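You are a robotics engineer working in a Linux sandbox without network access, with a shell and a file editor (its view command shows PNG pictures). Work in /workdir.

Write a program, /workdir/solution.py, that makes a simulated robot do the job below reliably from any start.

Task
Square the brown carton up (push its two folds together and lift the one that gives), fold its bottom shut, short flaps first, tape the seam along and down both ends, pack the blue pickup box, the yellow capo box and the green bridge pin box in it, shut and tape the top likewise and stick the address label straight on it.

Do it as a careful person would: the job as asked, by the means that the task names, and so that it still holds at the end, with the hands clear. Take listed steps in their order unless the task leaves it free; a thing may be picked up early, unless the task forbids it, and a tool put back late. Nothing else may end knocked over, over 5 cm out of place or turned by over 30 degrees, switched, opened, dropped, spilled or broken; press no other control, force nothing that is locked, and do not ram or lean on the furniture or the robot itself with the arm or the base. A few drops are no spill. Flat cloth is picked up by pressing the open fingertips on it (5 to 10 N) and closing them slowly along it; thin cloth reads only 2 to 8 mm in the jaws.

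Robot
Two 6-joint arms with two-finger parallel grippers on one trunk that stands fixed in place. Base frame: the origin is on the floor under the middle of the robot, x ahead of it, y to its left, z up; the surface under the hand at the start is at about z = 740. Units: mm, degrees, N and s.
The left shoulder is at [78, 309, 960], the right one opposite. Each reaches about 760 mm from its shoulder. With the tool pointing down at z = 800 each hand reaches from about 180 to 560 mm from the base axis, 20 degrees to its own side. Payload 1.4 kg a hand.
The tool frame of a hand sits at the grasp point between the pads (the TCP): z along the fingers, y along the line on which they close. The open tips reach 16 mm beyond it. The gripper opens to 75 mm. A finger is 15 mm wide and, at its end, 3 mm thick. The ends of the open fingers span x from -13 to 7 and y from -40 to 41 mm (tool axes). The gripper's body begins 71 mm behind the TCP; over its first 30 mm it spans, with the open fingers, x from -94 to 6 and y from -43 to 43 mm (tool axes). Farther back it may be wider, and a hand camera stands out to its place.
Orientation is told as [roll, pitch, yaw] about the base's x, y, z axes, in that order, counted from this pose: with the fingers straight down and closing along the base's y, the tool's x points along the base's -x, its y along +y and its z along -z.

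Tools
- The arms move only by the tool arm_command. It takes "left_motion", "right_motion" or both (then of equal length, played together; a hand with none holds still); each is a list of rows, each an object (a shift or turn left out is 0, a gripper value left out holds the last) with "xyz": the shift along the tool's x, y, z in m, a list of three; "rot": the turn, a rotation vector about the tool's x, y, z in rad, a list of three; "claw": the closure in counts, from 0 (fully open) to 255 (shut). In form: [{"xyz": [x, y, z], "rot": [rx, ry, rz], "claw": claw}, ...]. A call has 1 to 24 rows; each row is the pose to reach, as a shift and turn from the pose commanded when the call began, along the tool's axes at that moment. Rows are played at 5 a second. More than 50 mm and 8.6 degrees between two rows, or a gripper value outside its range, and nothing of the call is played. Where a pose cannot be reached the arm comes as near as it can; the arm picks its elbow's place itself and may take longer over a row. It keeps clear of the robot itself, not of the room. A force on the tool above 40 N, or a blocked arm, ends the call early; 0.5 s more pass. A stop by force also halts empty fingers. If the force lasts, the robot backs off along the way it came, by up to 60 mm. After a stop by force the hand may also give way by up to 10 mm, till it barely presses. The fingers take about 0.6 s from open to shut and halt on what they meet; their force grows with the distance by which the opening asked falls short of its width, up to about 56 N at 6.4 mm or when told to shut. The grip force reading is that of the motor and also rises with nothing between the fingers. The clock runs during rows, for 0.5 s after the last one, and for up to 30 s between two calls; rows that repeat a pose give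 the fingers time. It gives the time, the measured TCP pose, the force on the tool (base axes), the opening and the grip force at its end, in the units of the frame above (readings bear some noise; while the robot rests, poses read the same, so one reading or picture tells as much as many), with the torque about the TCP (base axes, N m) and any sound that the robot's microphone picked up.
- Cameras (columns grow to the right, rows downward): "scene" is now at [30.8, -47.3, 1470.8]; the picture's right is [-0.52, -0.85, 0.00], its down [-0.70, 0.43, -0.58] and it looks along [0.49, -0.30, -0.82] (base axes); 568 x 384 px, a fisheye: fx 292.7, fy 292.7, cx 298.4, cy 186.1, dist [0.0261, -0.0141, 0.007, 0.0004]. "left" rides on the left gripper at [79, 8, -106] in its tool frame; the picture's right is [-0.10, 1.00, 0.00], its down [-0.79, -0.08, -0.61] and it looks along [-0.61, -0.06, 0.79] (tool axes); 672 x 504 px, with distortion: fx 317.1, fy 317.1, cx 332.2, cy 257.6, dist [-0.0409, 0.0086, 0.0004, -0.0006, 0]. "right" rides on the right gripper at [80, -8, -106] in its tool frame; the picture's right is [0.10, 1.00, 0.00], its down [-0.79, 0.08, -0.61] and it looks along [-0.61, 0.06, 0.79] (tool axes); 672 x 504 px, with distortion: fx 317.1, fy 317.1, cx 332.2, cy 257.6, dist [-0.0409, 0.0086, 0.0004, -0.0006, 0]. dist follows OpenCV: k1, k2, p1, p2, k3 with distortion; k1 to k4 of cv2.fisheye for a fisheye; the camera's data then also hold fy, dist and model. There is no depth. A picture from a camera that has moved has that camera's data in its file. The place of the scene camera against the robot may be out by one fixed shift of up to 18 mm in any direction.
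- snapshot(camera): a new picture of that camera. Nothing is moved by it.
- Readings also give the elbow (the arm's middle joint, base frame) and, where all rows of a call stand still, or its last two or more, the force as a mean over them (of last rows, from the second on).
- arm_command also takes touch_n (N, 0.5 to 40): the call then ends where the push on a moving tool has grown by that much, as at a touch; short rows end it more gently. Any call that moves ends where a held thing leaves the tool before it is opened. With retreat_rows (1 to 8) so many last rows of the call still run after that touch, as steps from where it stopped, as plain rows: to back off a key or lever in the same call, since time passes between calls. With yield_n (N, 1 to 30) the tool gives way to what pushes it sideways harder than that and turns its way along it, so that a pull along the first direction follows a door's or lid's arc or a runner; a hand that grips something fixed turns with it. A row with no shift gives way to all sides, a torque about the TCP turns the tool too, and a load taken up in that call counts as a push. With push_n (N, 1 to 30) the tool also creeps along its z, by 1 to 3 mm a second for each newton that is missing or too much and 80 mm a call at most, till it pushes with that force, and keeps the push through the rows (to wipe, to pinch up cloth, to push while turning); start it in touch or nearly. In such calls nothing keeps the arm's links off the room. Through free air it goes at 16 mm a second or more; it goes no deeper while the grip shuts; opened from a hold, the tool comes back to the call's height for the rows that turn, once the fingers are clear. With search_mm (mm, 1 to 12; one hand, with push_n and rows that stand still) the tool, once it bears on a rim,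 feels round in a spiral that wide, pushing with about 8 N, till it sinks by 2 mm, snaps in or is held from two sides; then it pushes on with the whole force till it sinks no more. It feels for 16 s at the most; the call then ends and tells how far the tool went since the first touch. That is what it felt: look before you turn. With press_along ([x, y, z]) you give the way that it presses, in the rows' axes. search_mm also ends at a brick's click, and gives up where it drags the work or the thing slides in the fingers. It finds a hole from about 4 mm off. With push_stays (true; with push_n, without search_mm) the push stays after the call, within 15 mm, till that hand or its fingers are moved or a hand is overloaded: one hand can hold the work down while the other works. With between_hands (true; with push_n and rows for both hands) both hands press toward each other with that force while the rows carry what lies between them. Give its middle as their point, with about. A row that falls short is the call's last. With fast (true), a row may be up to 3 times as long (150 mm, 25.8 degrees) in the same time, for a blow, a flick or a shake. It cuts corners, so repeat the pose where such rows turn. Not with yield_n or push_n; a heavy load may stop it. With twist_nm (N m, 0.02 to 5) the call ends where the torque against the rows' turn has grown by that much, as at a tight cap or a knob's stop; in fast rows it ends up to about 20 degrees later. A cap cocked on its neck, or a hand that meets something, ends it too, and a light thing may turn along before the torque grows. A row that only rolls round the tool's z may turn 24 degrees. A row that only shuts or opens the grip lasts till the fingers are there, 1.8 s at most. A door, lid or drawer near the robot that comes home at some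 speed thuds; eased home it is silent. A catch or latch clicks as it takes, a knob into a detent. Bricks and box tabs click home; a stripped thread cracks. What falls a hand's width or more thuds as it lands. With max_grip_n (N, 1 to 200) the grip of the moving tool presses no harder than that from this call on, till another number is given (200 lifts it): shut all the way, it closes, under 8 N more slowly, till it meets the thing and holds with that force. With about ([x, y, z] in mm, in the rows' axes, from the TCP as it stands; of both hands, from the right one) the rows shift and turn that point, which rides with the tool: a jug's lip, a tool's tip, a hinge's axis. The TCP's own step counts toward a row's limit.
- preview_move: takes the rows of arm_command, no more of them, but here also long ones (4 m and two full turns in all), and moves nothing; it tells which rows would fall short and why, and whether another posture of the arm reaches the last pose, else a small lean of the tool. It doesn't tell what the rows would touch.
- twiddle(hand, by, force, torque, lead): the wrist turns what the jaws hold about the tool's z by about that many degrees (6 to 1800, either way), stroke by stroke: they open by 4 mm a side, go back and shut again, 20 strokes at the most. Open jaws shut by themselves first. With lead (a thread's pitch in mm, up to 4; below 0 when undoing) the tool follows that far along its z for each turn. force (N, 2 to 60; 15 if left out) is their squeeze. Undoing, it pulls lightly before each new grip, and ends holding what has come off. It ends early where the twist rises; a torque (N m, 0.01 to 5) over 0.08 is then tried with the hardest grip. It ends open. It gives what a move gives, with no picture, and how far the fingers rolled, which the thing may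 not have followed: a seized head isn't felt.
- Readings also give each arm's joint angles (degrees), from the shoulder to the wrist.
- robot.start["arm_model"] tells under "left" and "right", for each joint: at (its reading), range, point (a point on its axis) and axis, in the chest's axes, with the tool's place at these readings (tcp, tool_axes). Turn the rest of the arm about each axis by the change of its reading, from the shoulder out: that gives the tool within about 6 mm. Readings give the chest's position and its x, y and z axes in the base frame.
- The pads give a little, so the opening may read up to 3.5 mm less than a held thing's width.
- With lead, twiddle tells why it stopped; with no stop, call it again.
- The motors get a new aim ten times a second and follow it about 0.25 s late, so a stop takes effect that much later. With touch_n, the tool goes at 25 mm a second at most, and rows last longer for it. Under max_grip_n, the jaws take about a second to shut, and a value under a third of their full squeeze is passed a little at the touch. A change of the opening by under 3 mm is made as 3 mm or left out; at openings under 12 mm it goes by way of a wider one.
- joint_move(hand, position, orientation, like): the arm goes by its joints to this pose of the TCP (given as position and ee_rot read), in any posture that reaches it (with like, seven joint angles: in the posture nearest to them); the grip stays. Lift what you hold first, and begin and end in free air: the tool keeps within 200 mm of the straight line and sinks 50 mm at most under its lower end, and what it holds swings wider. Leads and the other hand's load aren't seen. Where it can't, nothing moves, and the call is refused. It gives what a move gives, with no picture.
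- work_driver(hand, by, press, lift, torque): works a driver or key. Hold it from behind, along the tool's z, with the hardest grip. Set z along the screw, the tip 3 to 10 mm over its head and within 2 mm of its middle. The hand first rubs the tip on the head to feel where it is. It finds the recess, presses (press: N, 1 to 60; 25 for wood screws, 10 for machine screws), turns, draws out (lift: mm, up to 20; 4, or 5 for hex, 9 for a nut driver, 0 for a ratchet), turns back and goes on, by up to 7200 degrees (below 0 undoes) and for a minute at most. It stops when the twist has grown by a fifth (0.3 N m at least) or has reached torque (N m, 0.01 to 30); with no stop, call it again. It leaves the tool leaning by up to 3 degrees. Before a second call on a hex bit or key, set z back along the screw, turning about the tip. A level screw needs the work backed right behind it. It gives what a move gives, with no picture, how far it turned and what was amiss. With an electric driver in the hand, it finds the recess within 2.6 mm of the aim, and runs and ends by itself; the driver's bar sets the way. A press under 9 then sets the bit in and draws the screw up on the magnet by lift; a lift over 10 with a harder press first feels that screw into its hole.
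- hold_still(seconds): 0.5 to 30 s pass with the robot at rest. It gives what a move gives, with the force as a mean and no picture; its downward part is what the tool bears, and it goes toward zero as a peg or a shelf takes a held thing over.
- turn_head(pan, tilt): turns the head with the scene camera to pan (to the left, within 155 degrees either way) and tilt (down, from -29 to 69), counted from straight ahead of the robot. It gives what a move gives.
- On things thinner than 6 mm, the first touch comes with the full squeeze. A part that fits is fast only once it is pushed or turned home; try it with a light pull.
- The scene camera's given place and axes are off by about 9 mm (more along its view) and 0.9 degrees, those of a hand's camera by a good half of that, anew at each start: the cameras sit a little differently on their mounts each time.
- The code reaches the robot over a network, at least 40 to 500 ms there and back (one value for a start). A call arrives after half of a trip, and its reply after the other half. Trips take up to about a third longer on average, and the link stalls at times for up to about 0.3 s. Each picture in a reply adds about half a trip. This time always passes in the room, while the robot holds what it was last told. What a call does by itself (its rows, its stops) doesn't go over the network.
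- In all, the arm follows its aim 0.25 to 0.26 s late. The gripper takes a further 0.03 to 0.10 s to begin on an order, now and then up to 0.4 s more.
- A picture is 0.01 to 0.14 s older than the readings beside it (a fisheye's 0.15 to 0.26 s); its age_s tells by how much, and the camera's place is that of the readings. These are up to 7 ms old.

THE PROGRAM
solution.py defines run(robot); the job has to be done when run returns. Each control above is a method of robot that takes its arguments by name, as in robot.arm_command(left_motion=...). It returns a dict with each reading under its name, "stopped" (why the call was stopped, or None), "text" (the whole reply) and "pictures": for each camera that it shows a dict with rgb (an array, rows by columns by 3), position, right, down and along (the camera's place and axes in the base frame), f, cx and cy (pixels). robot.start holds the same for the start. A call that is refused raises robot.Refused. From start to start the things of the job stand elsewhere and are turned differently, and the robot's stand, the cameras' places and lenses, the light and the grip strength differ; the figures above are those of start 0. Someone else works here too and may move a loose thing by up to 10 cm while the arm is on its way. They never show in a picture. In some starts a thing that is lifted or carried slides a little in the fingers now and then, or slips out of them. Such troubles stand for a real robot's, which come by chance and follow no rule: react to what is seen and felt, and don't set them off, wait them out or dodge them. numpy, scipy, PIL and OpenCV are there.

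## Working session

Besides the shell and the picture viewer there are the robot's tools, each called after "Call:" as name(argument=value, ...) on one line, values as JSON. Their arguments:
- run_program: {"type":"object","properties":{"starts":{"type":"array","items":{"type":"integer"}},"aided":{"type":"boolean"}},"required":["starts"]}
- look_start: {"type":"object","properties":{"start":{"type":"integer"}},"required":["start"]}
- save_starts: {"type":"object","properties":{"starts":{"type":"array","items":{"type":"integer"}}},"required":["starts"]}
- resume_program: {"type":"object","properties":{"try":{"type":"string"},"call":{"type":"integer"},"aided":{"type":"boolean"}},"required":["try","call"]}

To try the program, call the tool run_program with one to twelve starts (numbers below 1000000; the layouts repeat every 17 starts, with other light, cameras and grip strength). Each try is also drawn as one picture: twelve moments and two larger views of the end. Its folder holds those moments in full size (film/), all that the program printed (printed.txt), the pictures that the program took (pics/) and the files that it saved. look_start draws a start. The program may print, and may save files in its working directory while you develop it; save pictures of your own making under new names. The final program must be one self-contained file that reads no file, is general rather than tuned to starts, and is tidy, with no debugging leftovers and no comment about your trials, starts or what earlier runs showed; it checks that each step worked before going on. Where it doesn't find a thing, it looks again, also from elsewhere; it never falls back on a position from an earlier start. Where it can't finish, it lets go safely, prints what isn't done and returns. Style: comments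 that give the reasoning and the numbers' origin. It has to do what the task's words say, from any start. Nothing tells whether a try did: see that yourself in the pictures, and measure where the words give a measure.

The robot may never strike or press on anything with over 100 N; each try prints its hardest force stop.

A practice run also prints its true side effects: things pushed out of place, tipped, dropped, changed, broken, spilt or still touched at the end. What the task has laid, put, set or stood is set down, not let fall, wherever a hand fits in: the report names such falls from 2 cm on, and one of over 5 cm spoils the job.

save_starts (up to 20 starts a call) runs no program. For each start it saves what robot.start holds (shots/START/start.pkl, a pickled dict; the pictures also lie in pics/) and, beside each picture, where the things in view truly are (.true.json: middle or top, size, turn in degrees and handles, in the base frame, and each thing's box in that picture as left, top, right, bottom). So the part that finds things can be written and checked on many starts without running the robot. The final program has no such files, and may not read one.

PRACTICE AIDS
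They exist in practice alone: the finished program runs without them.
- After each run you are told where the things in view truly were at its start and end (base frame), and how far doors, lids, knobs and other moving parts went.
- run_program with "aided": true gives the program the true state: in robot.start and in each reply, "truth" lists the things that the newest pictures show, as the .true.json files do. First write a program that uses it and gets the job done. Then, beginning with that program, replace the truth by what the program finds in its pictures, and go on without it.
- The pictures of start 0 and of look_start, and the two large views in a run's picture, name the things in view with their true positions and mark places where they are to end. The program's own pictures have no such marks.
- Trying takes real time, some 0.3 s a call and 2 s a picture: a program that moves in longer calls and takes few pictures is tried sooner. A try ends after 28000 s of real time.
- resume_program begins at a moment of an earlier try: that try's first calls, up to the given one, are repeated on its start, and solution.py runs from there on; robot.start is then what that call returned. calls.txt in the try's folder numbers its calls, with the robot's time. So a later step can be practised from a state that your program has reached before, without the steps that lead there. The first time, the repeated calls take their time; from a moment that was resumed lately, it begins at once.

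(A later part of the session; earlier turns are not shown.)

```bash
cd /workdir; cat src/g_tape.py
```

```text
# ------------------------------------------------------------------ taping

# Places on a strip, in mm from the middle of the seam: just short of the carton's edge, just round it, and the end.
TOP = LONG / 2 + CARD - 10
WALL = TOP + 10 + np.pi / 2 * ROLLER + 12
FOOT = WALL - 12 + LEG
LAST_LEAN = 46      # of the gun on its way down; below 41 degrees the blade bears on the wall, and cuts


def shut(carton):
    return carton.bent({(side, carton.upper_end): 90 for side in Carton.SIDES})


def fingertips(carton, s, w, above, force, lean, heading, roll):
    """The left hand's pose with its fingertips on the shut face, s mm along the seam and w mm behind it."""
    way = carton.way
    toward, tip = -rot_z(heading) @ way, carton.middle + s * way + w * np.cross(way, Z) + (FACE + above) * Z
    return touching(tip, -Z, leaning(toward, lean, -toward) @ rot_z(roll)).pushing(-force * Z, tip)


def shifted_gun(gun, by, degrees):
    """The lying gun, shifted, and turned about its middle."""
    R = rot_z(degrees) @ gun.R
    return Pose(gun.p + by + (gun.R - R) @ GUN_MIDDLE, R)


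def gun_offset(gun, goal):
    return goal.p + goal.R @ GUN_MIDDLE - gun.p - gun.R @ GUN_MIDDLE, wrap(yaw_of(goal.R) - yaw_of(gun.R))


def gun_apart(gun, goal):
    """How far the gun is from the goal, in mm; a degree counts as two."""
    shift, degrees = gun_offset(gun, goal)
    return max(np.linalg.norm(shift[:2]), 2 * abs(degrees))


def tape_shown(views, carton, others):
    """Which share of its right leg, of the seam and of its left leg shows tape; 1 for a part that is hidden.

    The tape has the hue of the bare card beside it, but twice its saturation; seen very slantwise, 1.25 times.
    """
    shares = []
    for first, last in ((-WALL - 20, -WALL + 7), (-TOP, TOP + 1), (WALL - 6, WALL + 21)):
        line = np.array([roller + (ROLLER - 1) * press for roller, press in (on_seam(carton, s) for s in np.arange(first, last, 5))])
        spots = line[:, None] + np.array([-12, 0, 12, -50, 50])[:, None] * np.cross(carton.way, Z)
        shown, taped = np.zeros((2, len(line)), bool)
        for view in views:
            seen, saturation = view.sees(spots, carton.blocks() + others), sample(view.colours[1], view.pixels(spots))
            if seen[:, 3:].sum() > 3:
                shown |= seen[:, :3].all(1)
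                taped |= seen[:, :3].all(1) & (saturation[:, :3].mean(1) > 1.14 * np.median(saturation[:, 3:][seen[:, 3:]]))
        shares.append(taped[shown].mean() if shown.sum() > 2 else 1.0)
        DEV.note('      tape', shown.sum(), taped.sum())  #dev
    return shares


class Taper(Folder):
    """The steps with the tape gun."""

    def recheck_gun(self, views):
        gun = find_gun(views, self.carton.blocks(), self.gun)
        if not gun or np.linalg.norm(gun_offset(self.gun, gun)[0]) > 20:
            raise Trouble("the gun is not where it was")
        self.gun = gun
        DEV.watched(self, 'gun')  #dev

    def at_handle(self, gun, up=0.0):
        """The right hand's pose for taking the gun, with the camera toward its head: only so can the wrist stand it up."""
        return wielding(gun_in_tool(SLANT), gun.p + up * Z, gun.R)

    def gun_room(self, gun):
        return min(self.right.room(self.at_handle(gun, up)) for up in (0, 80))

    def gun_spot(self):
        """A place for the gun that is out of the carton's way, and at which the wrist can turn round to take it."""
        upright = self.carton.folded(90).placed(0, 0, 0, UPRIGHT)
        cartons = [self.carton, self.spot_for_long_flaps(upright, ["gun"]), self.spot_for_tape(upright, ["gun"])]
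        near, spots = self.things(["gun"]) + [carton.wall(side) for carton in cartons for side in carton.SIDES], []
        for dx, dy in itertools.product(range(-180, 91, 30), range(-150, 61, 30)):
            turned = (shifted_gun(self.gun, np.array([dx, dy, 0]), degrees) for degrees in range(0, 100, 3))
            spots += itertools.islice((gun for gun in turned if self.gun_room(gun) > (3 if dx == dy == 0 and gun_apart(gun, self.gun) < 1 else 8)), 1)

        def cost(gun):
            return (gun_apart(self.gun, gun) / 300 + max(0, 50 - room_between(gun_blocks(gun), near)) / 30 +
                    max(0, 10 - room_between(gun_blocks(gun), self.neighbours())) / 8 +
                    max(0, self.front + 75 - (gun.p + gun.R @ GUN_MIDDLE)[0]) / 10)
        if not spots:
            raise Unreachable("no way to take the gun")
        DEV.note('dry', 'gun spot', gun_offset(self.gun, min(spots, key=cost)), round(min(map(cost, spots)), 2))  #dev
        return min(spots, key=cost)

    def shift_gun(self, goal):
        """Drags the gun over the table by its handle, with the camera toward the robot."""
        body, arm = self.body, self.right

        def grasp(t, up, along, pitch):
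            shift, degrees = gun_offset(self.gun, goal)
            gun = shifted_gun(self.gun, t * shift * [1, 1, 0], t * degrees)
            return Pose(gun.p + gun.R @ [along, *HANDLE[1:]] + up * Z, gun.R @ rpy(0, pitch, 0))

        shape, free = self.shape(arm, 50), self.around(without=["gun"])
        beside = [Obstacles(gun_blocks(gun)[1:]) for gun in (self.gun, goal)]
        how = best_of([((-200 - how[0]) / 150 + abs(how[1] + 15) / 100, shape,
                        [(grasp(t, up, *how), around) for t in (0, 1) for up in (0, 60) for around in (free, beside[t])], how)
                       for how in itertools.product((-200, -215, -235), (0, -8, -15, -25, -35))], "drag the gun")
        self.approach(lambda: {arm: grasp(0, 60, *how)}, {arm: 50}, self.recheck_gun)
        body.move({arm: grasp(0, 0, *how)}, speed=50)
        self.seize(arm, "gun", 16, 27)
        body.move({arm: [grasp(t, 0, *how).pushing(2 * Z) for t in np.linspace(0, 1, 6)] + [grasp(1, 0, *how)]}, speed=50, spin=20)
        body.settle(arm, within=3)
        body.grip({arm: 50})
        body.move({arm: grasp(1, 60, *how)}, speed=80)
        self.gun = goal

    def hold_gun(self, held):
        self.held, arm = held, self.right
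        arm.load, arm.weight, arm.weight_at = gun_balls(held), GUN_WEIGHT, held.p + held.R @ GUN_MIDDLE

    def recheck_hold(self):
        self.hold_gun(find_gun_in_hand(self.body.look("right"), self.right.pose, self.held) or self.held)

    def take_gun(self):
        body, arm = self.body, self.right
        self.approach(lambda: {arm: self.at_handle(self.gun, 70)}, {arm: 60}, self.recheck_gun)
        body.move({arm: self.at_handle(self.gun)}, speed=50)
        body.settle(arm, within=2)
        self.seize(arm, "gun", 16, 27)
        self.hold_gun(gun_in_tool(SLANT))
        DEV.in_hand(self, 'taken')  #dev
        body.move({arm: [self.at_handle(self.gun, up) for up in (0, 80)]}, speed=60)

    def put_gun_down(self):
        body, arm = self.body, self.right
        self.recheck_hold()
        self.travel({arm: wielding(self.held, self.gun.p + 70 * Z, self.gun.R)}, exact=False)
        self.recheck_hold()
        grasp = wielding(self.held, self.gun.p, self.gun.R)
        body.move({arm: grasp.shifted(40 * Z)}, speed=60)
        body.settle(arm, within=2)
        DEV.in_hand(self, 'back')  #dev
        body.move({arm: [grasp.shifted(8 * Z)]}, speed=50)
        body.move({arm: [grasp, grasp.pushing(-arm.weight * Z, grasp.p + grasp.R @ arm.weight_at)]}, speed=15)
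        arm.load, arm.weight, self.held = None, 0.0, None
        body.move({arm: grasp})
        body.grip({arm: 55})
        body.move({arm: grasp.shifted(70 * Z)}, speed=80)

    def taping(self, carton, things):
        """The ease of the hardest part of a strip, and how the left hand steadies the carton for its last leg."""
        held, carton = gun_in_tool(SLANT), shut(carton)
        gun, hand, free = Shape(self.right, 22, gun_balls(held)), Shape(self.left, 0), Obstacles(things)
        way = [rolling(carton, held, *step) for step in (
            (TOP, LAST_LEAN, 0), (WALL, LAST_LEAN, 6), (FOOT + 5, LAST_LEAN, 5), (FOOT + 5, 33, 5), (FOOT + 5, 44, 0, 8),
            (-FOOT, -5, 0, 50), (-FOOT, -5, 6), (-TOP, 0, 7), (TOP, 35, 7))]
        way = [pose.pushing(GUN_WEIGHT * Z, pose.p + pose.R @ (held.p + held.R @ GUN_MIDDLE)) for pose in way]
        own = ease(gun, [(pose, free) for pose in way], -1)
        if own <= -1:
            return own, None
        behind = Obstacles(things + carton.blocks(), (gun, *way[:3]))
        found, how = easiest([(abs(how[0] - 50) / 300 + how[1] / 200 + how[2] / 100 + abs(how[3] + 30) / 300 + abs(how[4]) / 600, hand,
                               [(fingertips(carton, *how[:2], above, force, *how[2:]), behind) for above, force in ((0, 13), (30, 0))], how)
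                              for how in itertools.product((50, 85), (45, 58, 66), (46, 54, 62, 75), (-40, -55, -70), (0, -45, -90))])
        return min(own, found), how

    def spot_for_tape(self, carton, without=()):
        def hardship(there):
            key = (*np.round(there.middle / [1, 1, 30]), round(yaw_of(there.R)))
            if key not in self.eases:
                self.eases[key] = self.taping(there, [self.leaflet])[0]
            return 1.5 * max(0, 0.8 - self.eases[key])
        return self.spot(carton, *FOR_TAPE, hardship, without)

    def hold_shut(self):
        """Presses both long flaps down with the left hand, a fingertip on each; the jaws close as they sink.

        The leaning hand would slide back along the seam; a seventh of the force, pushed along it, stops that.
        """
        body, arm = self.body, self.left

        def straddle(above, force, lean):
            return fingertips(self.carton, 60, 0, above, force, lean, 0, 0).pushing(-force / 7 * self.carton.way)

        shape, free = self.shape(arm, 40), self.around(shut(self.carton))
        beside = self.around(shut(self.carton), other=(self.shape(self.right), rolling(self.carton, self.held, -10, 0, 7)))
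        lean = best_of([(lean / 100, shape, [(straddle(70, 0, lean), free), (straddle(0, 14, lean), beside)], lean)
                        for lean in (34, 38, 42, 46, 52, 60)], "hold the flaps shut", -1.5)
        self.approach(lambda: {arm: straddle(75, 0, lean)}, {arm: OPEN})
        for above, force, width in ((42, 0, OPEN), (25, 5, 62), (13, 8, 44), (3, 12, 28), (0, 14, 18)):
            body.move({arm: straddle(above, force, lean)}, speed=30, widths={arm: width})
        DEV.watched(self, 'shut', arm)  #dev
        if abs(arm.pose.p[2] - arm.goal.p[2]) > 18:
            raise Trouble("the long flaps don't go down together")
        self.expected, self.carton = self.carton, shut(self.carton)

    def lay_strip(self, brace):
        """Lays one strip: up the right end, along the seam and down the left end.

        The tape sticks under 4 N or more. On an edge that push would throw the soft arm off its way,
        so the roller goes round the edges just clear of them.
        """
        body, left, right = self.body, self.left, self.right
        aside = Pose([330, 380, 1080], rpy(0, -30, 10))

        def gun(*step):
            return rolling(self.carton, self.held, *step)

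        def roll(*steps, speed=30):
            """Goes through (s, lean, force, gap) steps; the left hand bears a third of the push against an end."""
            paths = {right: right.line([gun(*step) for step in steps], speed)}
            against = [hold.pushing(-row.force * [1, 1, 0] / 3) for row in paths[right]]
            if hold.force.any() and any(np.linalg.norm(pose.force - left.goal.force) > 0.9 for pose in against):
                paths[left] = against
            body.play(paths)
            DEV.rolled(self, steps[-1])  #dev

        def beyond(s):
            """How far the roller is from where it should be."""
            return right.pose.p + right.pose.R @ self.held.p - on_seam(self.carton, s)[0]

        def feel(s, lean):
            """Rests the roller on a face, too lightly to stick, and so learns where that face is."""
            self.recheck_hold()
            body.settle(right)
            for _ in range(5):
                roll((s, lean, 0), (s, lean, 2), speed=15)
                press = on_seam(self.carton, s)[1]
                farther = beyond(s) @ press
                self.carton = self.carton.moved(self.carton.middle + farther * press, self.carton.R)
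                if abs(farther) < 3:
                    return
            raise Trouble("the roller does not find the carton")

        def round_edge(first, last):
            """Goes from one (s, lean, gap) to the other."""
            roll((*first[:2], 0, 0), *[(s, lean, 0, gap) for s, lean, gap in np.linspace(first, last, 5)])

        def let_go():
            body.move({left: [Pose(left.pose.p, left.goal.R), Pose(left.pose.p + 45 * unit(Z - left.goal.R[:, 2]), left.goal.R)]}, speed=60)

        self.travel({right: gun(-FOOT, -5, 0, 50)}, exact=False)
        self.recheck_hold()
        DEV.in_hand(self, 'upright')  #dev
        self.hold_shut()
        hold = left.goal
        body.move({right: gun(-FOOT, -5, 0, 10)}, speed=60)
        feel(-FOOT, -5)
        roll((-FOOT, -5, 6), (-WALL, -5, 6))
        round_edge((-WALL, -5, 6), (-TOP, 0, 12))     # at this end the flaps may gape a little
        feel(-TOP, 0)
        roll((-TOP, 0, 7), (-10, 0, 7))
        # Half of the strip holds the flaps. The left hand makes room, and comes back behind the gun.
        let_go()
        self.travel({left: aside}, {left: 0}, exact=False)
        hold = left.goal
        self.recheck_hold()
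        roll((TOP, 35, 7))
        roll((TOP, 35, 2), (TOP, LAST_LEAN, 0, 5))
        feel(TOP, LAST_LEAN)
        self.travel({left: fingertips(self.carton, *brace[:2], 30, 0, *brace[2:])})
        body.move({left: [fingertips(self.carton, *brace[:2], 0, force, *brace[2:]) for force in (0, 14)]}, speed=25)
        hold = left.goal
        round_edge((TOP, LAST_LEAN, 6), (WALL + 3, LAST_LEAN, 6))
        for _ in range(3):
            if beyond(WALL + 3)[2] > 4.5:       # it rests on the edge: the carton has crept along with it
                self.carton = self.carton.moved(self.carton.middle + 6 * self.carton.way, self.carton.R)
                roll((WALL - 6, LAST_LEAN, 0, 6), (WALL + 3, LAST_LEAN, 0, 6))
        feel(WALL + 3, LAST_LEAN)
        roll((WALL + 3, LAST_LEAN, 5), (FOOT + 5, LAST_LEAN, 5))
        roll((FOOT + 5, 33, 5))
        roll((FOOT + 5, 44, 0), (FOOT + 5, 44, 0, 8))
        let_go()
        self.travel({left: aside}, exact=False)
        body.move({right: gun(FOOT, 30, 0, 35).shifted(90 * Z)}, speed=80)
        self.expected = None

    def tape(self):
        found, brace = self.taping(self.carton, self.things(["gun"]))
        DEV.note('choose brace', round(found, 2), brace)  #dev
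        if found < -1:
            raise Unreachable("no way to tape the carton")
        self.take_gun()
        self.lay_strip(brace)
        self.put_gun_down()
        views, carton = self.watch(), self.carton
        end = carton.middle - LONG / 2 * carton.way
        views += self.look_from(self.right, [end - far * carton.way + [back, 0, up] for far, back, up in
                                             ((230, -40, 150), (200, -100, 160), (180, -160, 170), (160, -200, 200))], end)
        shares = tape_shown(views, shut(carton), self.things())
        DEV.note('tape', np.round(shares, 2).tolist(), collections.Counter(self.body.heard))  #dev
        if min(shares) > 0.7 and min(carton.flaps[side, carton.upper_end] for side in ("front", "back")) > 70:
            self.taped.add(carton.upper_end)
            self.carton = shut(carton)
```

```bash
cd /workdir; cat src/a_core.py src/i_run.py
```

```text
import collections
import contextlib
import functools
import itertools
import pickle  #dev
import re

import cv2
import numpy as np
from scipy.optimize import least_squares
from scipy.spatial.distance import cdist
from scipy.spatial.transform import Rotation

X, Y, Z = np.eye(3)
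NONE = np.zeros(3)
TABLE = 740.0


class Trouble(Exception):
    """A step did not come off, and going on would do harm."""


class Unreachable(Trouble):
    """No posture of the arm can do a step from where the things are."""


# ---------------------------------------------------------------- geometry

def unit(v):
    return np.asarray(v, float) / np.linalg.norm(v)


def cosd(a):
    return np.cos(np.radians(a))


def sind(a):
    return np.sin(np.radians(a))


def atan2d(y, x):
    return np.degrees(np.arctan2(y, x))


def wrap(a, period=360):
    return (a + period / 2) % period - period / 2


def rot_x(a):
    c, s = cosd(a), sind(a)
    return np.array([[1, 0, 0], [0, c, -s], [0, s, c]])


def rot_y(a):
    c, s = cosd(a), sind(a)
    return np.array([[c, 0, s], [0, 1, 0], [-s, 0, c]])


def rot_z(a):
    c, s = cosd(a), sind(a)
    return np.array([[c, -s, 0], [s, c, 0], [0, 0, 1]])


def turn(vector):
    """The rotation about a vector by its length in degrees."""
    return cv2.Rodrigues(np.radians(np.asarray(vector, float)))[0]


def turn_of(R):
    return np.degrees(Rotation.from_matrix(R).as_rotvec())


def rpy(roll, pitch, yaw):
    """Tool axes for the robot's roll, pitch and yaw (all 0: fingers down)."""
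    return rot_z(yaw) @ rot_y(pitch) @ rot_x(roll) @ np.diag([-1.0, 1.0, -1.0])


def axes(z, x):
    """Axes with this z, and with x as near the given one as can be."""
    z = unit(z)
    x = unit(x - z * (z @ x))
    return np.column_stack([x, np.cross(z, x), z])


def cross_matrix(v):
    return np.cross(np.eye(3), v[..., None, :])


# -------------------------------------------------------------------- arms

# Lengths in mm, from robot.start["arm_model"] and matched to the pose readings.
UPPER_ARM, FOREARM, WRIST_LINK = 264.0, np.array([245.0, 0, 60]), 74.0
WRIST_TO_TCP = np.array([44.0, 0, 166.3])           # in tool axes
TOOL_IN_WRIST = np.array([[0, 0, 1.0], [0, 1, 0], [-1, 0, 0]])
JOINT_LOW = np.array([-148, -88, 2, -88, 2, -118.0])
JOINT_HIGH = np.array([173, 118, 175, 88, 178, 118.0])
JOINT_LOW[2] = 20       # the elbow is straight at 14 degrees, and near there the arm is hard to steer
# The joints are springs (N m/rad: torque read over lag) with dry friction, which leaves
# each of them short of its aim by this many degrees.
JOINT_SPRING = np.array([80, 80, 80, 10, 10, 10.0])
JOINT_STICK = np.array([0.2, 0.62, 0.56, 0.42, 0.48, 0.36])
MOST_LEAD = 96.0    # an arm that stays about 113 mm short of its command counts as blocked; friction adds 10
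TIP = 16.0          # the fingertips reach so far beyond the TCP
OPEN = 75.0


class Pose:
    """A place of the tool, with what it is to exert there: a force (N) and a moment (N m)."""

    def __init__(self, p, R, force=NONE, moment=NONE):
        self.p, self.R = np.array(p, float), R
        self.force, self.moment = np.array(force, float), np.array(moment, float)

    def shifted(self, by):
        return Pose(self.p + by, self.R, self.force, self.moment)

    def pushing(self, force, at=None):
        """The same place with one more force, which acts at the given point."""
        lever = NONE if at is None else (at - self.p) / 1000
        return Pose(self.p, self.R, self.force + force, self.moment + np.cross(lever, force))

    def toward(self, other, t):
        R = self.R @ turn(t * turn_of(self.R.T @ other.R))
        return Pose(self.p + t * (other.p - self.p), R, self.force + t * (other.force - self.force),
                    self.moment + t * (other.moment - self.moment))

    def apart(self, other):
        return np.linalg.norm(other.p - self.p), np.linalg.norm(turn_of(self.R.T @ other.R))


def tip_at(point, R):
    return Pose(point - TIP * R[:, 2], R)


class Arm:
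    """One arm: its geometry, its errors as calibrated, and what it was last told."""

    def __init__(self, name):
        self.name, self.side = name, 1 if name == "right" else -1
        self.base = np.array([60.0, -300 * self.side, 960])
        self.offset, self.shift = np.zeros(6), np.zeros(3)      # true = read + these
        self.camera = None                  # the hand camera's place and axes in the tool frame
        self.q = self.width = None          # joints and opening as read
        self.told = None                    # the commanded pose, from which the rows count
        self.goal = None                    # where the tool is meant to be, truly
        self.heading, self.trim = np.zeros(6), np.zeros(6)
        self.load = None                    # balls (x, y, z, radius) round what the hand carries
        self.weight, self.weight_at = 0.0, NONE     # its weight (N), and where that acts, in the tool frame

    def chain(self, q):
        """Points on the six joint axes, the axes, and the tool's pose, for ideal joints."""
        R = rot_z(self.side * q[0])
        points, along = [self.base, self.base + 20 * R[:, 0]], [self.side * Z, R[:, 1]]
        for angle, link in ((q[1], UPPER_ARM * Z), (q[2] - 90, FOREARM), (q[3], WRIST_LINK * X)):
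            R = R @ rot_y(angle)
            points.append(points[-1] + R @ link)
            along.append(R[:, 1])
        along[-1] = -self.side * R[:, 2]
        R = R @ rot_z(-self.side * (q[4] - 90))
        points.append(points[-1])
        along.append(self.side * R[:, 0])
        R = R @ rot_x(self.side * q[5]) @ TOOL_IN_WRIST
        return np.array(points), np.array(along), Pose(points[-1] + R @ WRIST_TO_TCP, R)

    def solve(self, p, R):
        """Ideal joints for a pose, elbow up; far outside the limits where it is out of reach."""
        wrist = p - R @ WRIST_TO_TCP - self.base
        yaw = atan2d(wrist[1], wrist[0])
        M = rot_z(-yaw) @ R @ TOOL_IN_WRIST.T
        swing, dip = np.degrees(np.arcsin(np.clip(M[1, 0], -1, 1))), atan2d(-M[2, 0], M[0, 0])
        M = rot_z(-swing) @ rot_y(-dip) @ M
        out = np.hypot(wrist[0], wrist[1]) - 20 - WRIST_LINK * cosd(dip)
        up = wrist[2] + WRIST_LINK * sind(dip)
        span = np.hypot(out, up)
        cosine = (UPPER_ARM ** 2 + span ** 2 - FOREARM @ FOREARM) / (2 * UPPER_ARM * span)
        if abs(cosine) > 1:
            return JOINT_HIGH + 30 + 100 * (abs(cosine) - 1)
        shoulder = 90 - atan2d(up, out) - np.degrees(np.arccos(cosine))
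        forearm = atan2d(FOREARM[2], FOREARM[0]) - atan2d(up - UPPER_ARM * cosd(shoulder),
                                                          out - UPPER_ARM * sind(shoulder))
        return np.array([self.side * yaw, shoulder, forearm - shoulder + 90, dip - forearm,
                         90 - self.side * swing, self.side * atan2d(M[2, 1], M[1, 1])])

    def pose_at(self, q):
        """The tool's true pose where the joints read q."""
        return self.chain(q + self.offset)[2].shifted(self.shift)

    def joints_for(self, pose):
        """What the joints read when the tool is truly at this pose."""
        return self.solve(pose.p - self.shift, pose.R) - self.offset

    @property
    def pose(self):
        return self.pose_at(self.q)

    def jacobian(self, q):
        points, along, tool = self.chain(q)
        return np.hstack([np.cross(along, (tool.p - points) / 1000), along]).T

    def wind_up(self, pose, q):
        """How far the joints must be told beyond q for their springs to bear the load and exert the pose's push."""
        if self.weight:
            pose = pose.pushing(self.weight * Z, pose.p + pose.R @ self.weight_at)
        if not (pose.force.any() or pose.moment.any()):
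            return np.zeros(6)
        jacobian = self.jacobian(q)
        wound = jacobian.T @ np.r_[pose.force, pose.moment] / JOINT_SPRING
        return np.degrees(wound) * min(1, MOST_LEAD / (1e-9 + 1000 * np.linalg.norm(jacobian[:3] @ wound)))

    def lead(self, pose):
        """How many millimetres the command for a pose lies beyond it."""
        q = self.joints_for(pose)
        return self.pose_at(q + self.wind_up(pose, q)).apart(pose)[0]

    def force_at(self, point):
        """The force that the tool exerts at a point, from how far the joints lag behind their command."""
        idle = self.wind_up(self.pose, self.q)
        lag = self.solve(self.told.p, self.told.R) - self.q - JOINT_STICK * self.heading - self.trim - idle
        per_newton = np.column_stack([self.wind_up(self.pose.pushing(axis, point), self.q) - idle for axis in np.eye(3)])
        return np.linalg.lstsq(per_newton / JOINT_STICK[:, None], lag / JOINT_STICK, rcond=None)[0]

    def room(self, pose):
        """Degrees left to the nearest joint limit, at the pose and at the command for it."""
        q = self.joints_for(pose)
        both = np.array([q, q + self.wind_up(pose, q)])
        return min((both - JOINT_LOW).min(), (JOINT_HIGH - both).min())

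    def command_for(self, pose):
        """The pose to command so that the tool comes to this one, with its load and friction."""
        q = self.joints_for(pose)
        step = q - self.joints_for(self.goal)
        self.heading = np.clip(self.heading + step / 0.15, -1, 1)
        self.goal = pose
        q = q + self.wind_up(pose, q) + JOINT_STICK * self.heading + self.trim
        return self.chain(np.clip(q, JOINT_LOW + 0.3, JOINT_HIGH - 0.3))[2]

    def line(self, poses, speed, spin=35.0):
        """Rows from the present goal straight through the poses, at so many mm and degrees a second."""
        rows, last = [], self.goal
        for pose in poses:
            mm, degrees = last.apart(pose)
            newtons = np.linalg.norm(pose.force - last.force)
            n = int(np.ceil(max(5 * mm / speed, 5 * degrees / spin, newtons / 2.5, 1e-6)))
            rows += [last.toward(pose, (i + 1) / n) for i in range(n)]
            last = pose
        return rows

    def swing(self, first, last, step=38.0, angle=7.0):
        """Rows from one pose to another with all joints turning evenly."""
        a, b = self.joints_for(first), self.joints_for(last)
        probe = [self.pose_at(a + (b - a) * t) for t in np.linspace(0, 1, 9)]
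        gaps = np.array([p.apart(q) for p, q in zip(probe, probe[1:])]).max(0)
        n = int(np.ceil(8 * max(gaps[0] / step, gaps[1] / angle, 1e-6)))
        rows = []
        for t in np.arange(1, n + 1) / n:
            at, load = self.pose_at(a + (b - a) * t), first.toward(last, t)
            rows.append(Pose(at.p, at.R, load.force, load.moment))
        return rows


def claw(width):
    return int(np.clip(round(255 * (1 - width / OPEN)), 0, 255))


class Body:
    """The robot, moved in true poses."""

    def __init__(self, robot):
        self.robot = robot
        self.left, self.right = self.arms = Arm("left"), Arm("right")
        self.head = (NONE, np.eye(3))       # the scene camera's error, in its own axes
        self.greys = {}                     # each camera's colour cast and brightness
        self.heard = []
        self.take(robot.start)
        self.start_afresh()
        self.adrift = False                 # whether the commanded poses are known only roughly

    def take(self, reply):
        self.reply = reply
        for arm in self.arms:
            read = Pose(reply[arm.name + "_position"], rpy(*reply[arm.name + "_ee_rot"]))
            arm.q, arm.width = arm.solve(read.p, read.R), reply[arm.name + "_grip_width"]
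        for line in reply["text"].splitlines():
            if line.startswith("heard: "):
                self.heard += line[7:].split(", ")

    def start_afresh(self):
        """At the start and after any stop, both arms count their rows from where they are read."""
        self.adrift = True
        for arm in self.arms:
            arm.told, arm.goal = arm.chain(arm.q)[2], arm.pose
            arm.heading, arm.trim = np.zeros(6), np.zeros(6)

    def pin_down(self):
        """Makes the commanded poses certain again by giving them outright; for hands in free air."""
        for arm in self.arms if self.adrift else ():
            position, angles = self.reply[arm.name + "_position"], self.reply[arm.name + "_ee_rot"]
            self.take(self.robot.joint_move(hand=arm.name, position=list(position), orientation=list(angles),
                                            like=list(self.reply[arm.name + "_joint angles"])))
            DEV.note('pinned', arm.name, arm.told.p - position, arm.chain(arm.q)[2].p - position)  #dev
            arm.told, arm.goal = Pose(position, rpy(*angles)), arm.pose
        self.adrift = False

    def play(self, paths, widths=None, **options):
        """Plays a list of poses for each arm, together."""
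        for arm, path in paths.items():
            if min(arm.room(pose) for pose in path) < -2:
                DEV.note('dry', 'unreachable', [(i, len(path), p.p, arm.joints_for(p).round()) for i, p in enumerate(path) if arm.room(p) < -2][::3])  #dev
                raise Unreachable(f"the {arm.name} arm cannot reach")
        aims = [{arm: arm.command_for(path[min(i, len(path) - 1)]) for arm, path in paths.items()}
                for i in range(max(map(len, paths.values())))]
        while aims:
            aims = self.send(aims, widths or {}, options)

    def send(self, aims, widths, options):
        """Makes one call toward the aims, which are poses to command, and returns those that are left."""
        rows = [{arm: arm.told for arm in aims[0]}]
        while aims and len(rows) <= 24:
            mm, degrees = np.max([rows[-1][arm].apart(aim) for arm, aim in aims[0].items()], 0)
            parts = int(max(mm / 48, degrees / 8.3)) + 1        # a row may be 50 mm and 8.6 degrees
            rows.append({arm: rows[-1][arm].toward(aim, 1 / parts) for arm, aim in aims[0].items()})
            aims = aims[parts == 1:]
        motions = {arm.name + "_motion": [{"xyz": (start.R.T @ (row[arm].p - start.p) / 1000).tolist(),
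                                           "rot": np.radians(turn_of(start.R.T @ row[arm].R)).tolist(),
                                           **({"claw": claw(widths[arm])} if arm in widths else {})} for row in rows[1:]]
                   for arm, start in rows[0].items()}
        self.take(self.robot.arm_command(**motions, **options))
        stopped = self.reply["stopped"]
        short = {hand: (int(row), float(mm), float(degrees)) for hand, row, mm, degrees in re.findall(
            r"(\w+) hand out of reach.*?\(row (\d+):.*?short by ([\d.]+) mm and ([\d.]+)", self.reply["text"])}
        last = min((row for row, *_ in short.values()), default=len(rows) - 1)     # a row that falls short ends the call
        for arm, pose in rows[last].items():
            before, (_, *lacking) = rows[last - 1][arm], short.get(arm.name, (0, 0, 0))
            arm.told = pose.toward(before, min(1, max(lacking / np.maximum(pose.apart(before), 1))))
        DEV.moved(self, rows[0])  #dev
        if stopped and "left the tool" in stopped and all(arm.load is None for arm in rows[0]):
            # A flap has slid from between the fingers, which does no harm.
            wanted, self.adrift = {arm: arm.told for arm in self.arms}, True
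            for arm in self.arms:
                arm.told = arm.chain(arm.q)[2]
            return [wanted] + [{**wanted, **aim} for aim in aims]
        if stopped or short:
            told = [arm.told for arm in self.arms]
            self.start_afresh()
            if not stopped:
                self.left.told, self.right.told = told
            raise Trouble(stopped or "an arm fell short")
        return aims

    def move(self, goals, speed=150.0, spin=35.0, widths=None, **options):
        """Moves arms in straight lines, each to a pose or through a list of them."""
        paths = {arm: arm.line(goal if isinstance(goal, list) else [goal], speed, spin)
                 for arm, goal in goals.items()}
        self.play(paths, widths, **options)

    def settle(self, *arms, within=1.2):
        """Takes out what the joints still lack of their goals; for tools that touch nothing."""
        for attempt in range(5):
            off = [arm for arm in arms if max(np.array(arm.pose.apart(arm.goal)) * [1, 2]) > within]
            if not off:
                break
            for arm in off if attempt else ():      # the first time, they may only be late
                error = arm.joints_for(arm.goal) - arm.q
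                worth = abs(error) > 0.08
                # A joint that overshot has to cross its whole friction band first.
                arm.trim += worth * error * np.where(error * arm.heading > 0, 1.0, 0.4)
                arm.heading = np.where(worth, np.sign(error), arm.heading)
            self.play({arm: [arm.goal] * 2 for arm in off})

    def grip(self, widths, **options):
        self.play({arm: [arm.goal] * 4 for arm in widths}, widths, **options)

    def look(self, camera):
        picture = self.robot.snapshot(camera=camera)
        DEV.looked(self, camera, picture)  #dev
        return View(picture["pictures"][camera], self, camera)


# --------------------------------------------------------------------- the job

class Job(Packer):
    """Chooses each step by what it sees, so that one that failed comes up again."""

    def __init__(self, robot):
        super().__init__(robot)
        self.tries = collections.Counter()

    def parking(self, which):
        name = f"move the gun for the {which}"
        if self.tries[name] < 3:
            goal = self.gun_spot()
            yield name, gun_apart(self.gun, goal) > (20, 35, 50)[self.tries[name]] or self.gun_room(self.gun) < 2, lambda: self.shift_gun(goal)

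    def clearing(self):
        """The steps that take boxes out of the way: the left hand needs 6 cm beside the carton."""
        there = self.spot(self.carton.folded(90).placed(0, 0, 0, BOTTOM_UP), *FOR_SHORT_FLAPS, without=BOXES)
        zone = [Block(there.middle * [1, 1, 0] + TABLE * Z, rot_z(yaw_of(there.R)), [LONG + 120, WIDE + 30, 200])]
        for name, box in self.boxes.items():
            yield f"move the {name}", not self.tries[f"move the {name}"] and room_between([box], zone) < 0, lambda: self.relay(name, zone)

    def closing(self, end):
        """The steps that shut and tape an end: the name of each, whether it is due, and how to do it."""
        carton, which = self.carton, "top" if end > 0 else "bottom"
        angles = {side: carton.flaps[side, end] for side in carton.SIDES}

        def placing(work, goal, due=False):
            name = f"place the carton for {work}"
            return name, self.tries[name] < 2 and (due or off_place(carton, goal) > 35), lambda: self.slide(goal)

        yield from self.parking(which)
        if max(angles["front"], angles["back"]) < 30:
            for arm in (self.right, self.left):
                yield f"fold the {arm.name} {which} flap", angles[arm.name] < 66, lambda: self.fold_short(arm)
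            for side in ("left", "right"):      # below 80 degrees, a short flap jams the long ones
                name = f"crease the {side} {which} flap"
                yield name, angles[side] < (180, 82, 76, 76, 76)[self.tries[name]], lambda: self.crease(side)
        for side in (carton.far_side, carton.near_side):
            name = f"fold the {side} {which} flap"
            if angles[side] < (41, 35, 30, 30, 30)[self.tries[name]]:
                yield placing(f"its long {which} flaps", self.spot_for_long_flaps(carton))
                yield name, True, lambda: self.fold_long(side, self.spot_for_tape(carton) if side == carton.near_side else carton)
        goal = self.spot_for_tape(carton)
        here, there = (self.taping(place, self.things(["gun"]))[0] for place in (carton, goal))
        yield placing(f"taping its {which}", goal, here < min(0.2, there - 0.2))
        yield f"tape the {which}", True, self.tape

    def steps(self):
        """All steps that are left, in their order."""
        carton = self.carton
        if not self.taped:
            if carton.roll == LYING:
                yield from self.parking("bottom")
                yield from self.clearing()
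                name = "square the carton up"
                yield name, carton.square < (74 if self.tries[name] < 2 else 55), lambda: self.square_up((0, 0, 1.3, -1.3, 0)[self.tries[name]])
                yield "stand the carton up", True, lambda: self.stand_up(self.tries["stand the carton up"] < 3)
            yield "turn the bottom up", carton.roll != BOTTOM_UP, lambda: self.tip_over(BOTTOM_UP)
            yield from self.closing(-1)
        if 1 not in self.taped:
            yield f"turn the carton from {carton.roll} degrees", carton.roll != UPRIGHT, lambda: self.tip_over(UPRIGHT)
            for name in BOXES:
                yield "pack the " + name, name not in self.packed, lambda: self.pack(name, self.tries["pack the " + name] < 2)
                if len(self.packed) == 1 and self.tries["make room"] < 3:
                    yield "make room", self.behind_seam(self.contents()[name])[1] > -19, lambda: self.shove(name)
            yield from self.closing(1)
        yield "stick the label on", not self.stuck, self.stick_label
        yield "smooth the label", not self.smoothed, self.smooth_label
        if gun_apart(self.gun, self.gun_home) > 25:
            goal = self.spot(carton, *FOR_SHORT_FLAPS)
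            name = "make room for the gun"
            yield name, self.tries[name] < 2 and room_between(carton.blocks(), gun_blocks(self.gun_home)) < 35, lambda: self.slide(goal)
            yield "put the gun back", True, lambda: self.shift_gun(self.gun_home)

    def back_off(self, arm):
        """Moves a hand that is close to something by 5 cm, to where it has most room."""
        other = self.other(arm)
        shape, around = self.shape(arm), self.around(other=(self.shape(other), other.goal))
        ways = [arm.goal.shifted(50 * unit(up * Z - back * arm.goal.R[:, 2] + out * X))
                for up, back, out in ((0.3, 1, 0), (1, 1, 0), (1, 0, 0), (1, 0, 0.6))]
        ways = [way for way in ways if arm.room(way) > 0]
        if ways and around.spare(shape, arm.goal) < 15:
            self.body.move({arm: max(ways, key=lambda way: around.spare(shape, way))}, speed=50)

    def let_go(self):
        """After a step was broken off: slackens the arms, backs them off, and sets down what they carry."""
        body = self.body
        for arm in body.arms:
            if arm.load is not None and arm.width < 12:     # it has slipped out
                arm.load, arm.weight, self.held = None, 0.0, None if arm is self.right else self.held
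        empty = [arm for arm in body.arms if arm.load is None]
        for arms, step in ((body.arms, lambda arm: body.move({arm: arm.pose})),
                           (empty, lambda arm: body.grip({arm: max(arm.width + 12, 20)}, max_grip_n=200)),
                           (body.arms, self.back_off),
                           (empty, lambda arm: self.travel({arm: lookout(arm)}, exact=False))):
            for arm in arms:
                with contextlib.suppress(Trouble, body.robot.Refused):      # the next move may still come off
                    step(arm)
        for arm in body.arms:
            if self.held and arm is self.right:
                self.put_gun_down()
            elif arm.load is not None:
                take = self.carried[2]
                self.travel({arm: over(take)})
                self.put(arm, take, over(take).p - take.p)

    def work(self):
        """Does the job. Returns the step that it gave up on, if any."""
        shaken = False
        while True:
            try:
                if shaken:
                    self.let_go()
                self.watch(thoroughly=shaken)
                name, step = next(((name, step) for name, due, step in self.steps() if due), (None, None))
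                if not name or self.tries[name] >= 4:
                    return name
                self.tries[name] += 1
                DEV.step(self, name)  #dev
                shaken = False
                step()
                if self.expected:
                    self.carton, self.expected = self.expected, self.carton
            except (Trouble, self.body.robot.Refused) as trouble:
                print(f"{trouble}; letting go and looking again")
                DEV.note(DEV.n, 'TROUBLE', trouble)  #dev
                shaken += 1
                if shaken > 4:
                    return "get its hands free"

    def undone(self):
        return [stage for stage, done in (("square the carton up, fold its bottom shut and tape it", -1 in self.taped),
                                          *(("pack the " + name, name in self.packed) for name in BOXES),
                                          ("shut and tape the top", 1 in self.taped), ("stick the label on", self.smoothed)) if not done]


def run(robot):
    job = Job(robot)
    try:
        job.survey()
        failed = job.work()
    except (Trouble, robot.Refused) as trouble:
        failed = f"look the station over ({trouble})"
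    if failed:
        print(f"The robot could not {failed}. Not done: {'; '.join(job.undone() or [failed])}.")
    else:
        print("The carton is packed, taped and labelled.")
```

```bash
cd /workdir; cat src/e_bench.py src/d_gun.py; cat dev/l.sh; ls runs/099_start19; tail -5 runs/099_start19/printed.txt; tail -5 runs/099_start19/calls.txt; cat runs/099_start19/log.txt | tail
```

```text
# ------------------------------------------------------- the robot at its bench

STATION = 816.0     # from the station's left border to its right one


def stowed(arm):
    """A pose beside the trunk, from which the arm hides nothing of the table."""
    return Pose([90, -560 * arm.side, 950], rpy(0, 0, -120 if arm.side > 0 else 85))


def lookout(arm):
    """A pose from which a hand's camera sees the carton from its side, and the head's camera sees past the arm."""
    sight = ((200, -460, 1070), (430, -260, 930), -20) if arm.side > 0 else ((200, 220, 1120), (430, -160, 880), -60)
    return aimed(*sight, arm)


def leaning(toward, by, camera):
    """Tool axes with the fingers leaning from straight down, and the camera on the given side."""
    return axes(sind(by) * unit(toward) - cosd(by) * Z, np.asarray(camera, float))


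def touching(spot, inward, R):
    """The pose at which the foremost edge of the shut fingertips meets a face at this spot."""
    return tip_at(spot - (abs(inward @ R[:, :2]) @ [7.5, 3]) * inward, R)


def poking(spot, way, R, width=0):
    """The pose at which the fingertips' foremost corner, going this way, is at the spot."""
    return tip_at(spot - R[:, :2] @ (np.sign(way @ R[:, :2]) * [7.5, 3 + width / 2]), R)


class Bench:
    """What is known of the things on the table, the looks that keep it true, and moves that keep clear of them."""

    def __init__(self, robot):
        self.body = Body(robot)
        self.left, self.right = self.body.arms
        self.carton = self.expected = None      # as last seen, and as the step under way is to leave it
        self.taped = set()                      # its ends that are
        self.boxes, self.packed = {}, {}        # the boxes on the table; those in the carton, in its axes
        self.gun = self.gun_home = self.held = None     # held: the gun's pose in the right hand, while it is there
        self.label = self.stuck = None          # the label on its feeder, and on the carton
        self.smoothed = False
        self.feeder = self.leaflet = None
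        self.eases = {}                         # how well the carton can be taped at the places tried so far
        self.front = self.border = None         # x of the table's edge, y of the station's left border

    def other(self, arm):
        return self.left if arm is self.right else self.right

    def shape(self, arm, width=None):
        return Shape(arm, arm.width if width is None else width, arm.load)

    def things(self, without=()):
        """Blocks for all that stands in the station, other than the carton and what is in it."""
        named = {**self.boxes, "feeder": self.feeder, "leaflet": self.leaflet, "label": self.label and round_label(self.label)}
        blocks = [block for name, block in named.items() if block and name not in without]
        return blocks + (gun_blocks(self.gun) if self.gun and not self.held and "gun" not in without else [])

    def neighbours(self):
        """Blocks for the stations on both sides: low things from just beyond the borders, and leaflets like ours."""
        sides = ((self.border, 1), (self.border - STATION, -1))
        return ([Block([self.front + 300, y + 230 * out, TABLE + 25], np.eye(3), [600, 400, 50]) for y, out in sides] +
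                [Block([self.leaflet.p[0], y + 280 * out, self.leaflet.p[2]], rot_z(-90) @ rot_x(-27), [500, 60, 297]) for y, out in sides])

    def around(self, carton=None, without=(), other=None):
        """The obstacles: the things, the carton (as it is, or as given) and maybe another arm."""
        return Obstacles(self.things(without) + self.neighbours() + (carton or self.carton).blocks(without), other)

    # ---------------------------------------------------------------- moving

    def travel(self, goals, widths=None, exact=True):
        """Takes arms by free ways to their goals, one after the other."""
        for arm, goal in goals.items():
            other = self.other(arm)
            shape = self.shape(arm, max((widths or {}).get(arm, 0), arm.width))
            for refuge, idle in ((lookout, other in list(goals)[1:]), (stowed, max(other.goal.apart(lookout(other))) < 3)):
                if idle and Obstacles([], (self.shape(other), other.goal)).spare(shape, goal) < (-3 if refuge is lookout else 25):
                    self.travel({other: refuge(other)}, exact=False)
            if max(arm.goal.apart(goal)) > 3 or widths:
                arm.trim = np.zeros(6)
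                rows = route(shape, self.around(other=(self.shape(other), other.goal)), arm.goal, goal)
                self.body.play({arm: rows + rows[-1:]}, widths)
        if exact:
            self.body.settle(*goals)

    def approach(self, poses, widths, recheck=None):
        """Brings hands just short of a thing, looks whether it is still there, and corrects them by what is seen.

        poses is a function that gives each hand's pose from what is known at the time.
        """
        self.travel(poses(), widths, exact=False)
        (recheck or self.recheck_carton)(self.glance(*poses()))
        self.body.move(poses(), speed=60)
        self.body.settle(*poses())

    def seize(self, arm, what, least, most, **options):
        """Shuts the jaws, and makes sure by their opening that the thing is between them."""
        self.body.grip({arm: 0}, **options)
        if arm.width > most:
            self.body.grip({arm: 0})
        DEV.note('seize', what, arm.width, self.body.reply[arm.name + '_grip_force'])  #dev
        if not least <= arm.width <= most:
            raise Trouble(f"the {arm.name} hand has no proper hold of the {what}")

    # ---------------------------------------------------------------- looking

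    def glance(self, *arms):
        return [self.body.look(name) for name in ("scene", *(arm.name for arm in arms))]

    def look_from(self, arm, eyes, target):
        """A list with a picture of the target from the first of the eyes that the hand's camera gets to, or an empty one."""
        other = self.other(arm)
        shape, around = self.shape(arm), self.around(other=(self.shape(other), other.goal))
        for eye, roll in itertools.product(eyes, (0, 30, -30, 60, -60)):
            pose = aimed(eye, target, roll, arm)
            if arm.room(pose) > 6 and around.spare(shape, pose) > 20:
                self.travel({arm: pose}, exact=False)
                return [self.body.look(arm.name)]
        return []

    def survey(self):
        """Calibrates the arms and cameras, and finds everything."""
        body = self.body
        body.take(body.robot.turn_head(pan=-15, tilt=55))
        body.play({arm: arm.swing(arm.goal, stowed(arm)) for arm in body.arms})
        views = [body.look("scene")]
        for arm in body.arms:
            for sight in SURVEY[arm.name]:
                pose = aimed(*sight, arm)
                body.play({arm: arm.swing(arm.goal, pose) + [pose]})
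                views.append(body.look(arm.name))
            body.play({arm: arm.swing(arm.goal, stowed(arm))})
        spots = calibrate(body, views)
        self.carton = Carton([400, -150, TABLE + CARD], rot_z(-90), 2)
        self.update(views, guess=True)
        # The pictures alone leave the height of it all open by some millimetres; the table settles it.
        heights = [box.p[2] - box.half[2] for box in self.boxes.values()] + [self.carton.lowest - 1]
        error = (np.median(heights) - TABLE) * Z
        body.head = (body.head[0] - error @ views[0].given.R, body.head[1])
        for arm in body.arms:
            arm.shift = arm.shift - error
            arm.goal = arm.pose
        for view in views:
            view.p = view.p - error
        self.update(views)
        self.leaflet = find_leaflet(spots - error, views)
        self.front, self.border = find_station(views, self.things())
        DEV.surveyed(self, error)  #dev

    def update(self, views, guess=False):
        """Finds all things anew. Those that don't show are taken to be where they were. Tells if the carton showed."""
        carton = find_carton(views, [like for like in (self.carton, self.expected) if like], self.taped, self.things(), guess)
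        self.carton, self.expected = carton or self.carton, None if carton else self.expected
        walls = self.carton.blocks()
        for name in BOXES:
            if name not in self.packed:
                box = find_box(views, name, walls + self.things([name]), self.boxes.get(name))
                self.boxes.update({name: box} if box else {})
        self.gun = find_gun(views, walls + self.things(["gun"]), self.gun) or self.gun
        self.gun_home = self.gun_home or self.gun
        if 1 in self.taped:
            self.stuck = find_stuck_label(views, self.carton, self.things()) or self.stuck
        if not self.stuck:
            self.label = find_label(views, walls + self.things(["feeder", "label"]), self.label) or self.label
            self.feeder = self.label and feeder_under(self.label)
        return bool(carton)

    def watch(self, thoroughly=False):
        """Steps back and looks at the station from three sides; if that won't do, from more."""
        self.travel({arm: lookout(arm) for arm in self.body.arms}, exact=False)
        self.body.pin_down()
        views = self.glance(*self.body.arms)
        if thoroughly or not (self.update(views) and self.gun and self.label and len({*self.boxes, *self.packed}) == len(BOXES)):
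            for arm, eyes, target in ((self.left, ((330, 160, 1130), (280, 200, 1130)), (500, 20, 760)),
                                      (self.right, ((350, -480, 1120), (300, -450, 1130)), (480, -440, 760))):
                views += self.look_from(arm, eyes, target)
                self.travel({arm: lookout(arm)}, exact=False)
            if not self.update(views):
                raise Trouble("the carton is not to be seen")
            if not self.gun:
                raise Trouble("the tape gun is not to be seen")
        DEV.watched(self, 'watch')  #dev
        return views

    def recheck_carton(self, views, strict=True):
        """Corrects the carton's place by pictures from close by."""
        hand = self.right.pose
        carried = gun_blocks(Pose(hand.p + hand.R @ self.held.p, hand.R @ self.held.R)) if self.held else []
        carton, share = fit_carton(views, self.carton, self.taped, self.things() + carried, 6)
        shift = np.linalg.norm(carton.middle - self.carton.middle)
        DEV.note('recheck', round(share, 2), carton.middle - self.carton.middle)  #dev
        if share > SURE - 0.1 and shift < 22:
            self.carton = carton
        elif strict:
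            raise Trouble("the carton is not where it was")
        DEV.watched(self, 'close')  #dev

    def spot(self, carton, ys, yaws, hardship=lambda carton: 0, without=()):
        """A free place for the standing carton, near to where the arms work best.

        ys and yaws give that place at 350, 410 and 470 mm from the robot.
        """
        things, places = self.things(["leaflet", *without]), []
        for x, shift, twist in itertools.product(range(345, 500, 12), range(-45, 61, 15), (0, -4, 4, -8, 8)):
            y, yaw = (np.interp(x, (350, 410, 470), values) for values in (ys, yaws))
            places.append((abs(x - 415) / 150 + max(0, 362 - x) / 20 + abs(shift) / 70 + abs(twist) / 20, x, y + shift, yaw + twist))
        best = (np.inf, None)
        for cost, *place in sorted(places):
            if cost < best[0]:
                there = carton.placed(*place)
                cost += max(0, self.front - 5 - min(there.wall(side).skin()[:, 0].min() for side in there.SIDES)) / 12
            if cost < best[0]:
                cost += max(0, 14 - room_between(there.blocks(), [self.leaflet])) / 5 + max(0, 40 - room_between(there.blocks(), things)) / 35
            if cost < best[0]:
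                best = min(best, (cost + hardship(there), there), key=lambda found: found[0])
        DEV.note('dry spot', round(best[0], 2), brief(best[1], False))  #dev
        return best[1]


# ---------------------------------------------------------------- the tape gun
# Its axes: the origin in the middle of the roller, x from the handle toward the head, y toward the
# blade, z along the roller to the open side, which is up where it lies.

ROLLER = 12.0
ROLL, ROLL_RADIUS = np.array([-102.5, 60.3, 0]), 52.5
HANDLE = np.array([-182.0, 32, -5])
SLANT = 10.0
GUN_WEIGHT, GUN_MIDDLE = 4.2, np.array([-120.0, 45, 0])
GUN_BALLS = np.array([[*ROLL[:2] + 28 * np.array([cosd(a), sind(a)]), 0, 28] for a in range(0, 360, 45)] +
                     [[-x, 32, 0, 15] for x in (160, 190, 250, 285)] + [[-45, 22, z, 14] for z in (-16, 14)] +
                     [[0, 0, z, 9] for z in (-18, 16)])


def gun_in_tool(slant):
    """The gun's pose in the frame of the tool that holds it, the camera toward its head."""
    R = (rot_z(180) @ rpy(0, slant, 0)).T
    return Pose(-R @ HANDLE, R)


def wielding(held, roller, R):
    """The tool's pose for a pose of the gun."""
    tool = R @ held.R.T
    return Pose(roller - tool @ held.p, tool)


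def gun_axes(way, lean):
    """The gun upright on its way, the blade behind, the handle leaning ahead."""
    x, y = -sind(lean) * way - cosd(lean) * Z, -cosd(lean) * way + sind(lean) * Z
    return np.column_stack([x, y, np.cross(x, y)])


def on_seam(carton, s):
    """The roller's middle, and the way that it presses, s mm along the tape from the middle of the seam."""
    way = carton.way
    flat, arc = LONG / 2 + CARD, np.pi / 2 * ROLLER
    bend = np.sign(s) * np.clip(90 * (abs(s) - flat) / arc, 0, 90)
    out = cosd(bend) * Z + sind(bend) * way
    return carton.middle + np.clip(s, -flat, flat) * way + (FACE - max(0, abs(s) - flat - arc)) * Z + ROLLER * out, -out


def rolling(carton, held, s, lean, force, gap=0.0):
    """The right hand's pose with the roller s mm along the tape."""
    roller, press = on_seam(carton, s)
    return wielding(held, roller - gap * press, gun_axes(carton.way, lean)).pushing(force * press, roller)


def gun_balls(held):
    return np.column_stack([held.p + GUN_BALLS[:, :3] @ held.R.T, GUN_BALLS[:, 3]])


def gun_blocks(gun):
    """Blocks round the handle, the roll and the head of the lying gun."""
    return [Block(gun.p + gun.R @ [x, y, 1], gun.R @ rot_z(angle), size) for x, y, angle, size in (
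        (-231, 32, 0, [126, 30, 40]), (-111, 65, 0, [88, 88, 58]), (-41, 15, -25, [115, 40, 58]))]
#!/bin/bash
# l.sh run [width] : compact log
cut -c1-${2:-190} /workdir/runs/$1/log.txt | sed 's/; the commanded pose.*//; s/\[ */[/g; s/  */ /g' | grep -v '^dry spot\|^dry gun spot\|^route [a-z]* 0.0\|^box\|^gun \[\|^label \[[-0-9]*\.\|^carton\|^calib\|^leaflet\|^recheck 0.[7-9]\|^recheck 1\|^pinned\|^seize flap 2\|^choose .* \(1.0\|0.[3-9]\)'
calls.txt
film
film.png
log.txt
pics
printed.txt
q0003.pkl
q0005.pkl
q0007.pkl
q0009.pkl
q0011.pkl
q0013.pkl
q0015.pkl
q0017.pkl
q0019.pkl
q0021.pkl
q0025.pkl
q0027.pkl
q0029.pkl
q0031.pkl
q0033.pkl
q0035.pkl
q0037.pkl
q0039.pkl
q0041.pkl
solution.py
trace.txt
v0003s.jpg
v0005l.jpg
v0007l.jpg
v0009l.jpg
v0011l.jpg
v0013l.jpg
v0015l.jpg
v0017l.jpg
v0019l.jpg
v0021l.jpg
v0025r.jpg
v0027r.jpg
v0029r.jpg
v0031r.jpg
v0033r.jpg
v0035r.jpg
v0037r.jpg
v0039r.jpg
v0041r.jpg
38 70.2 s arm_command
39 70.5 s snapshot
40 74.0 s arm_command
41 74.2 s snapshot
42 79.8 s arm_command
calib [-0.23, 0.22, 0.52, -3.73, -0.09, -0.43, -11.52, -1.99, 7.88, -6.88, -2.65, 7.03, -0.52, 0.26, 0.29, -0.25, 0.21, 0.65, -1.46, -0.17, 2.68, -3.42, -1.86, 8.63, 2.51, 3.48, -7.69, -0.56, 0.08, -0.02, -6.2, -1.14, 17.04, -0.76, 0.82, -0.41] play [0.1 0.1 0.  0.1 0.1 0.1] 920 0.2646291797758331
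carton 0.94 [ 413.9 -165.4  750.8] 0
box blue pickup box (100, 52, 36) [367.3 195.7  85.9   2.5] 0.91
box yellow capo box (95, 48, 28) [480.   96.   92.7   1.9] 0.89
box green bridge pin box (70, 42, 26) [575.6  78.1 130.7   0.8] 0.89
```

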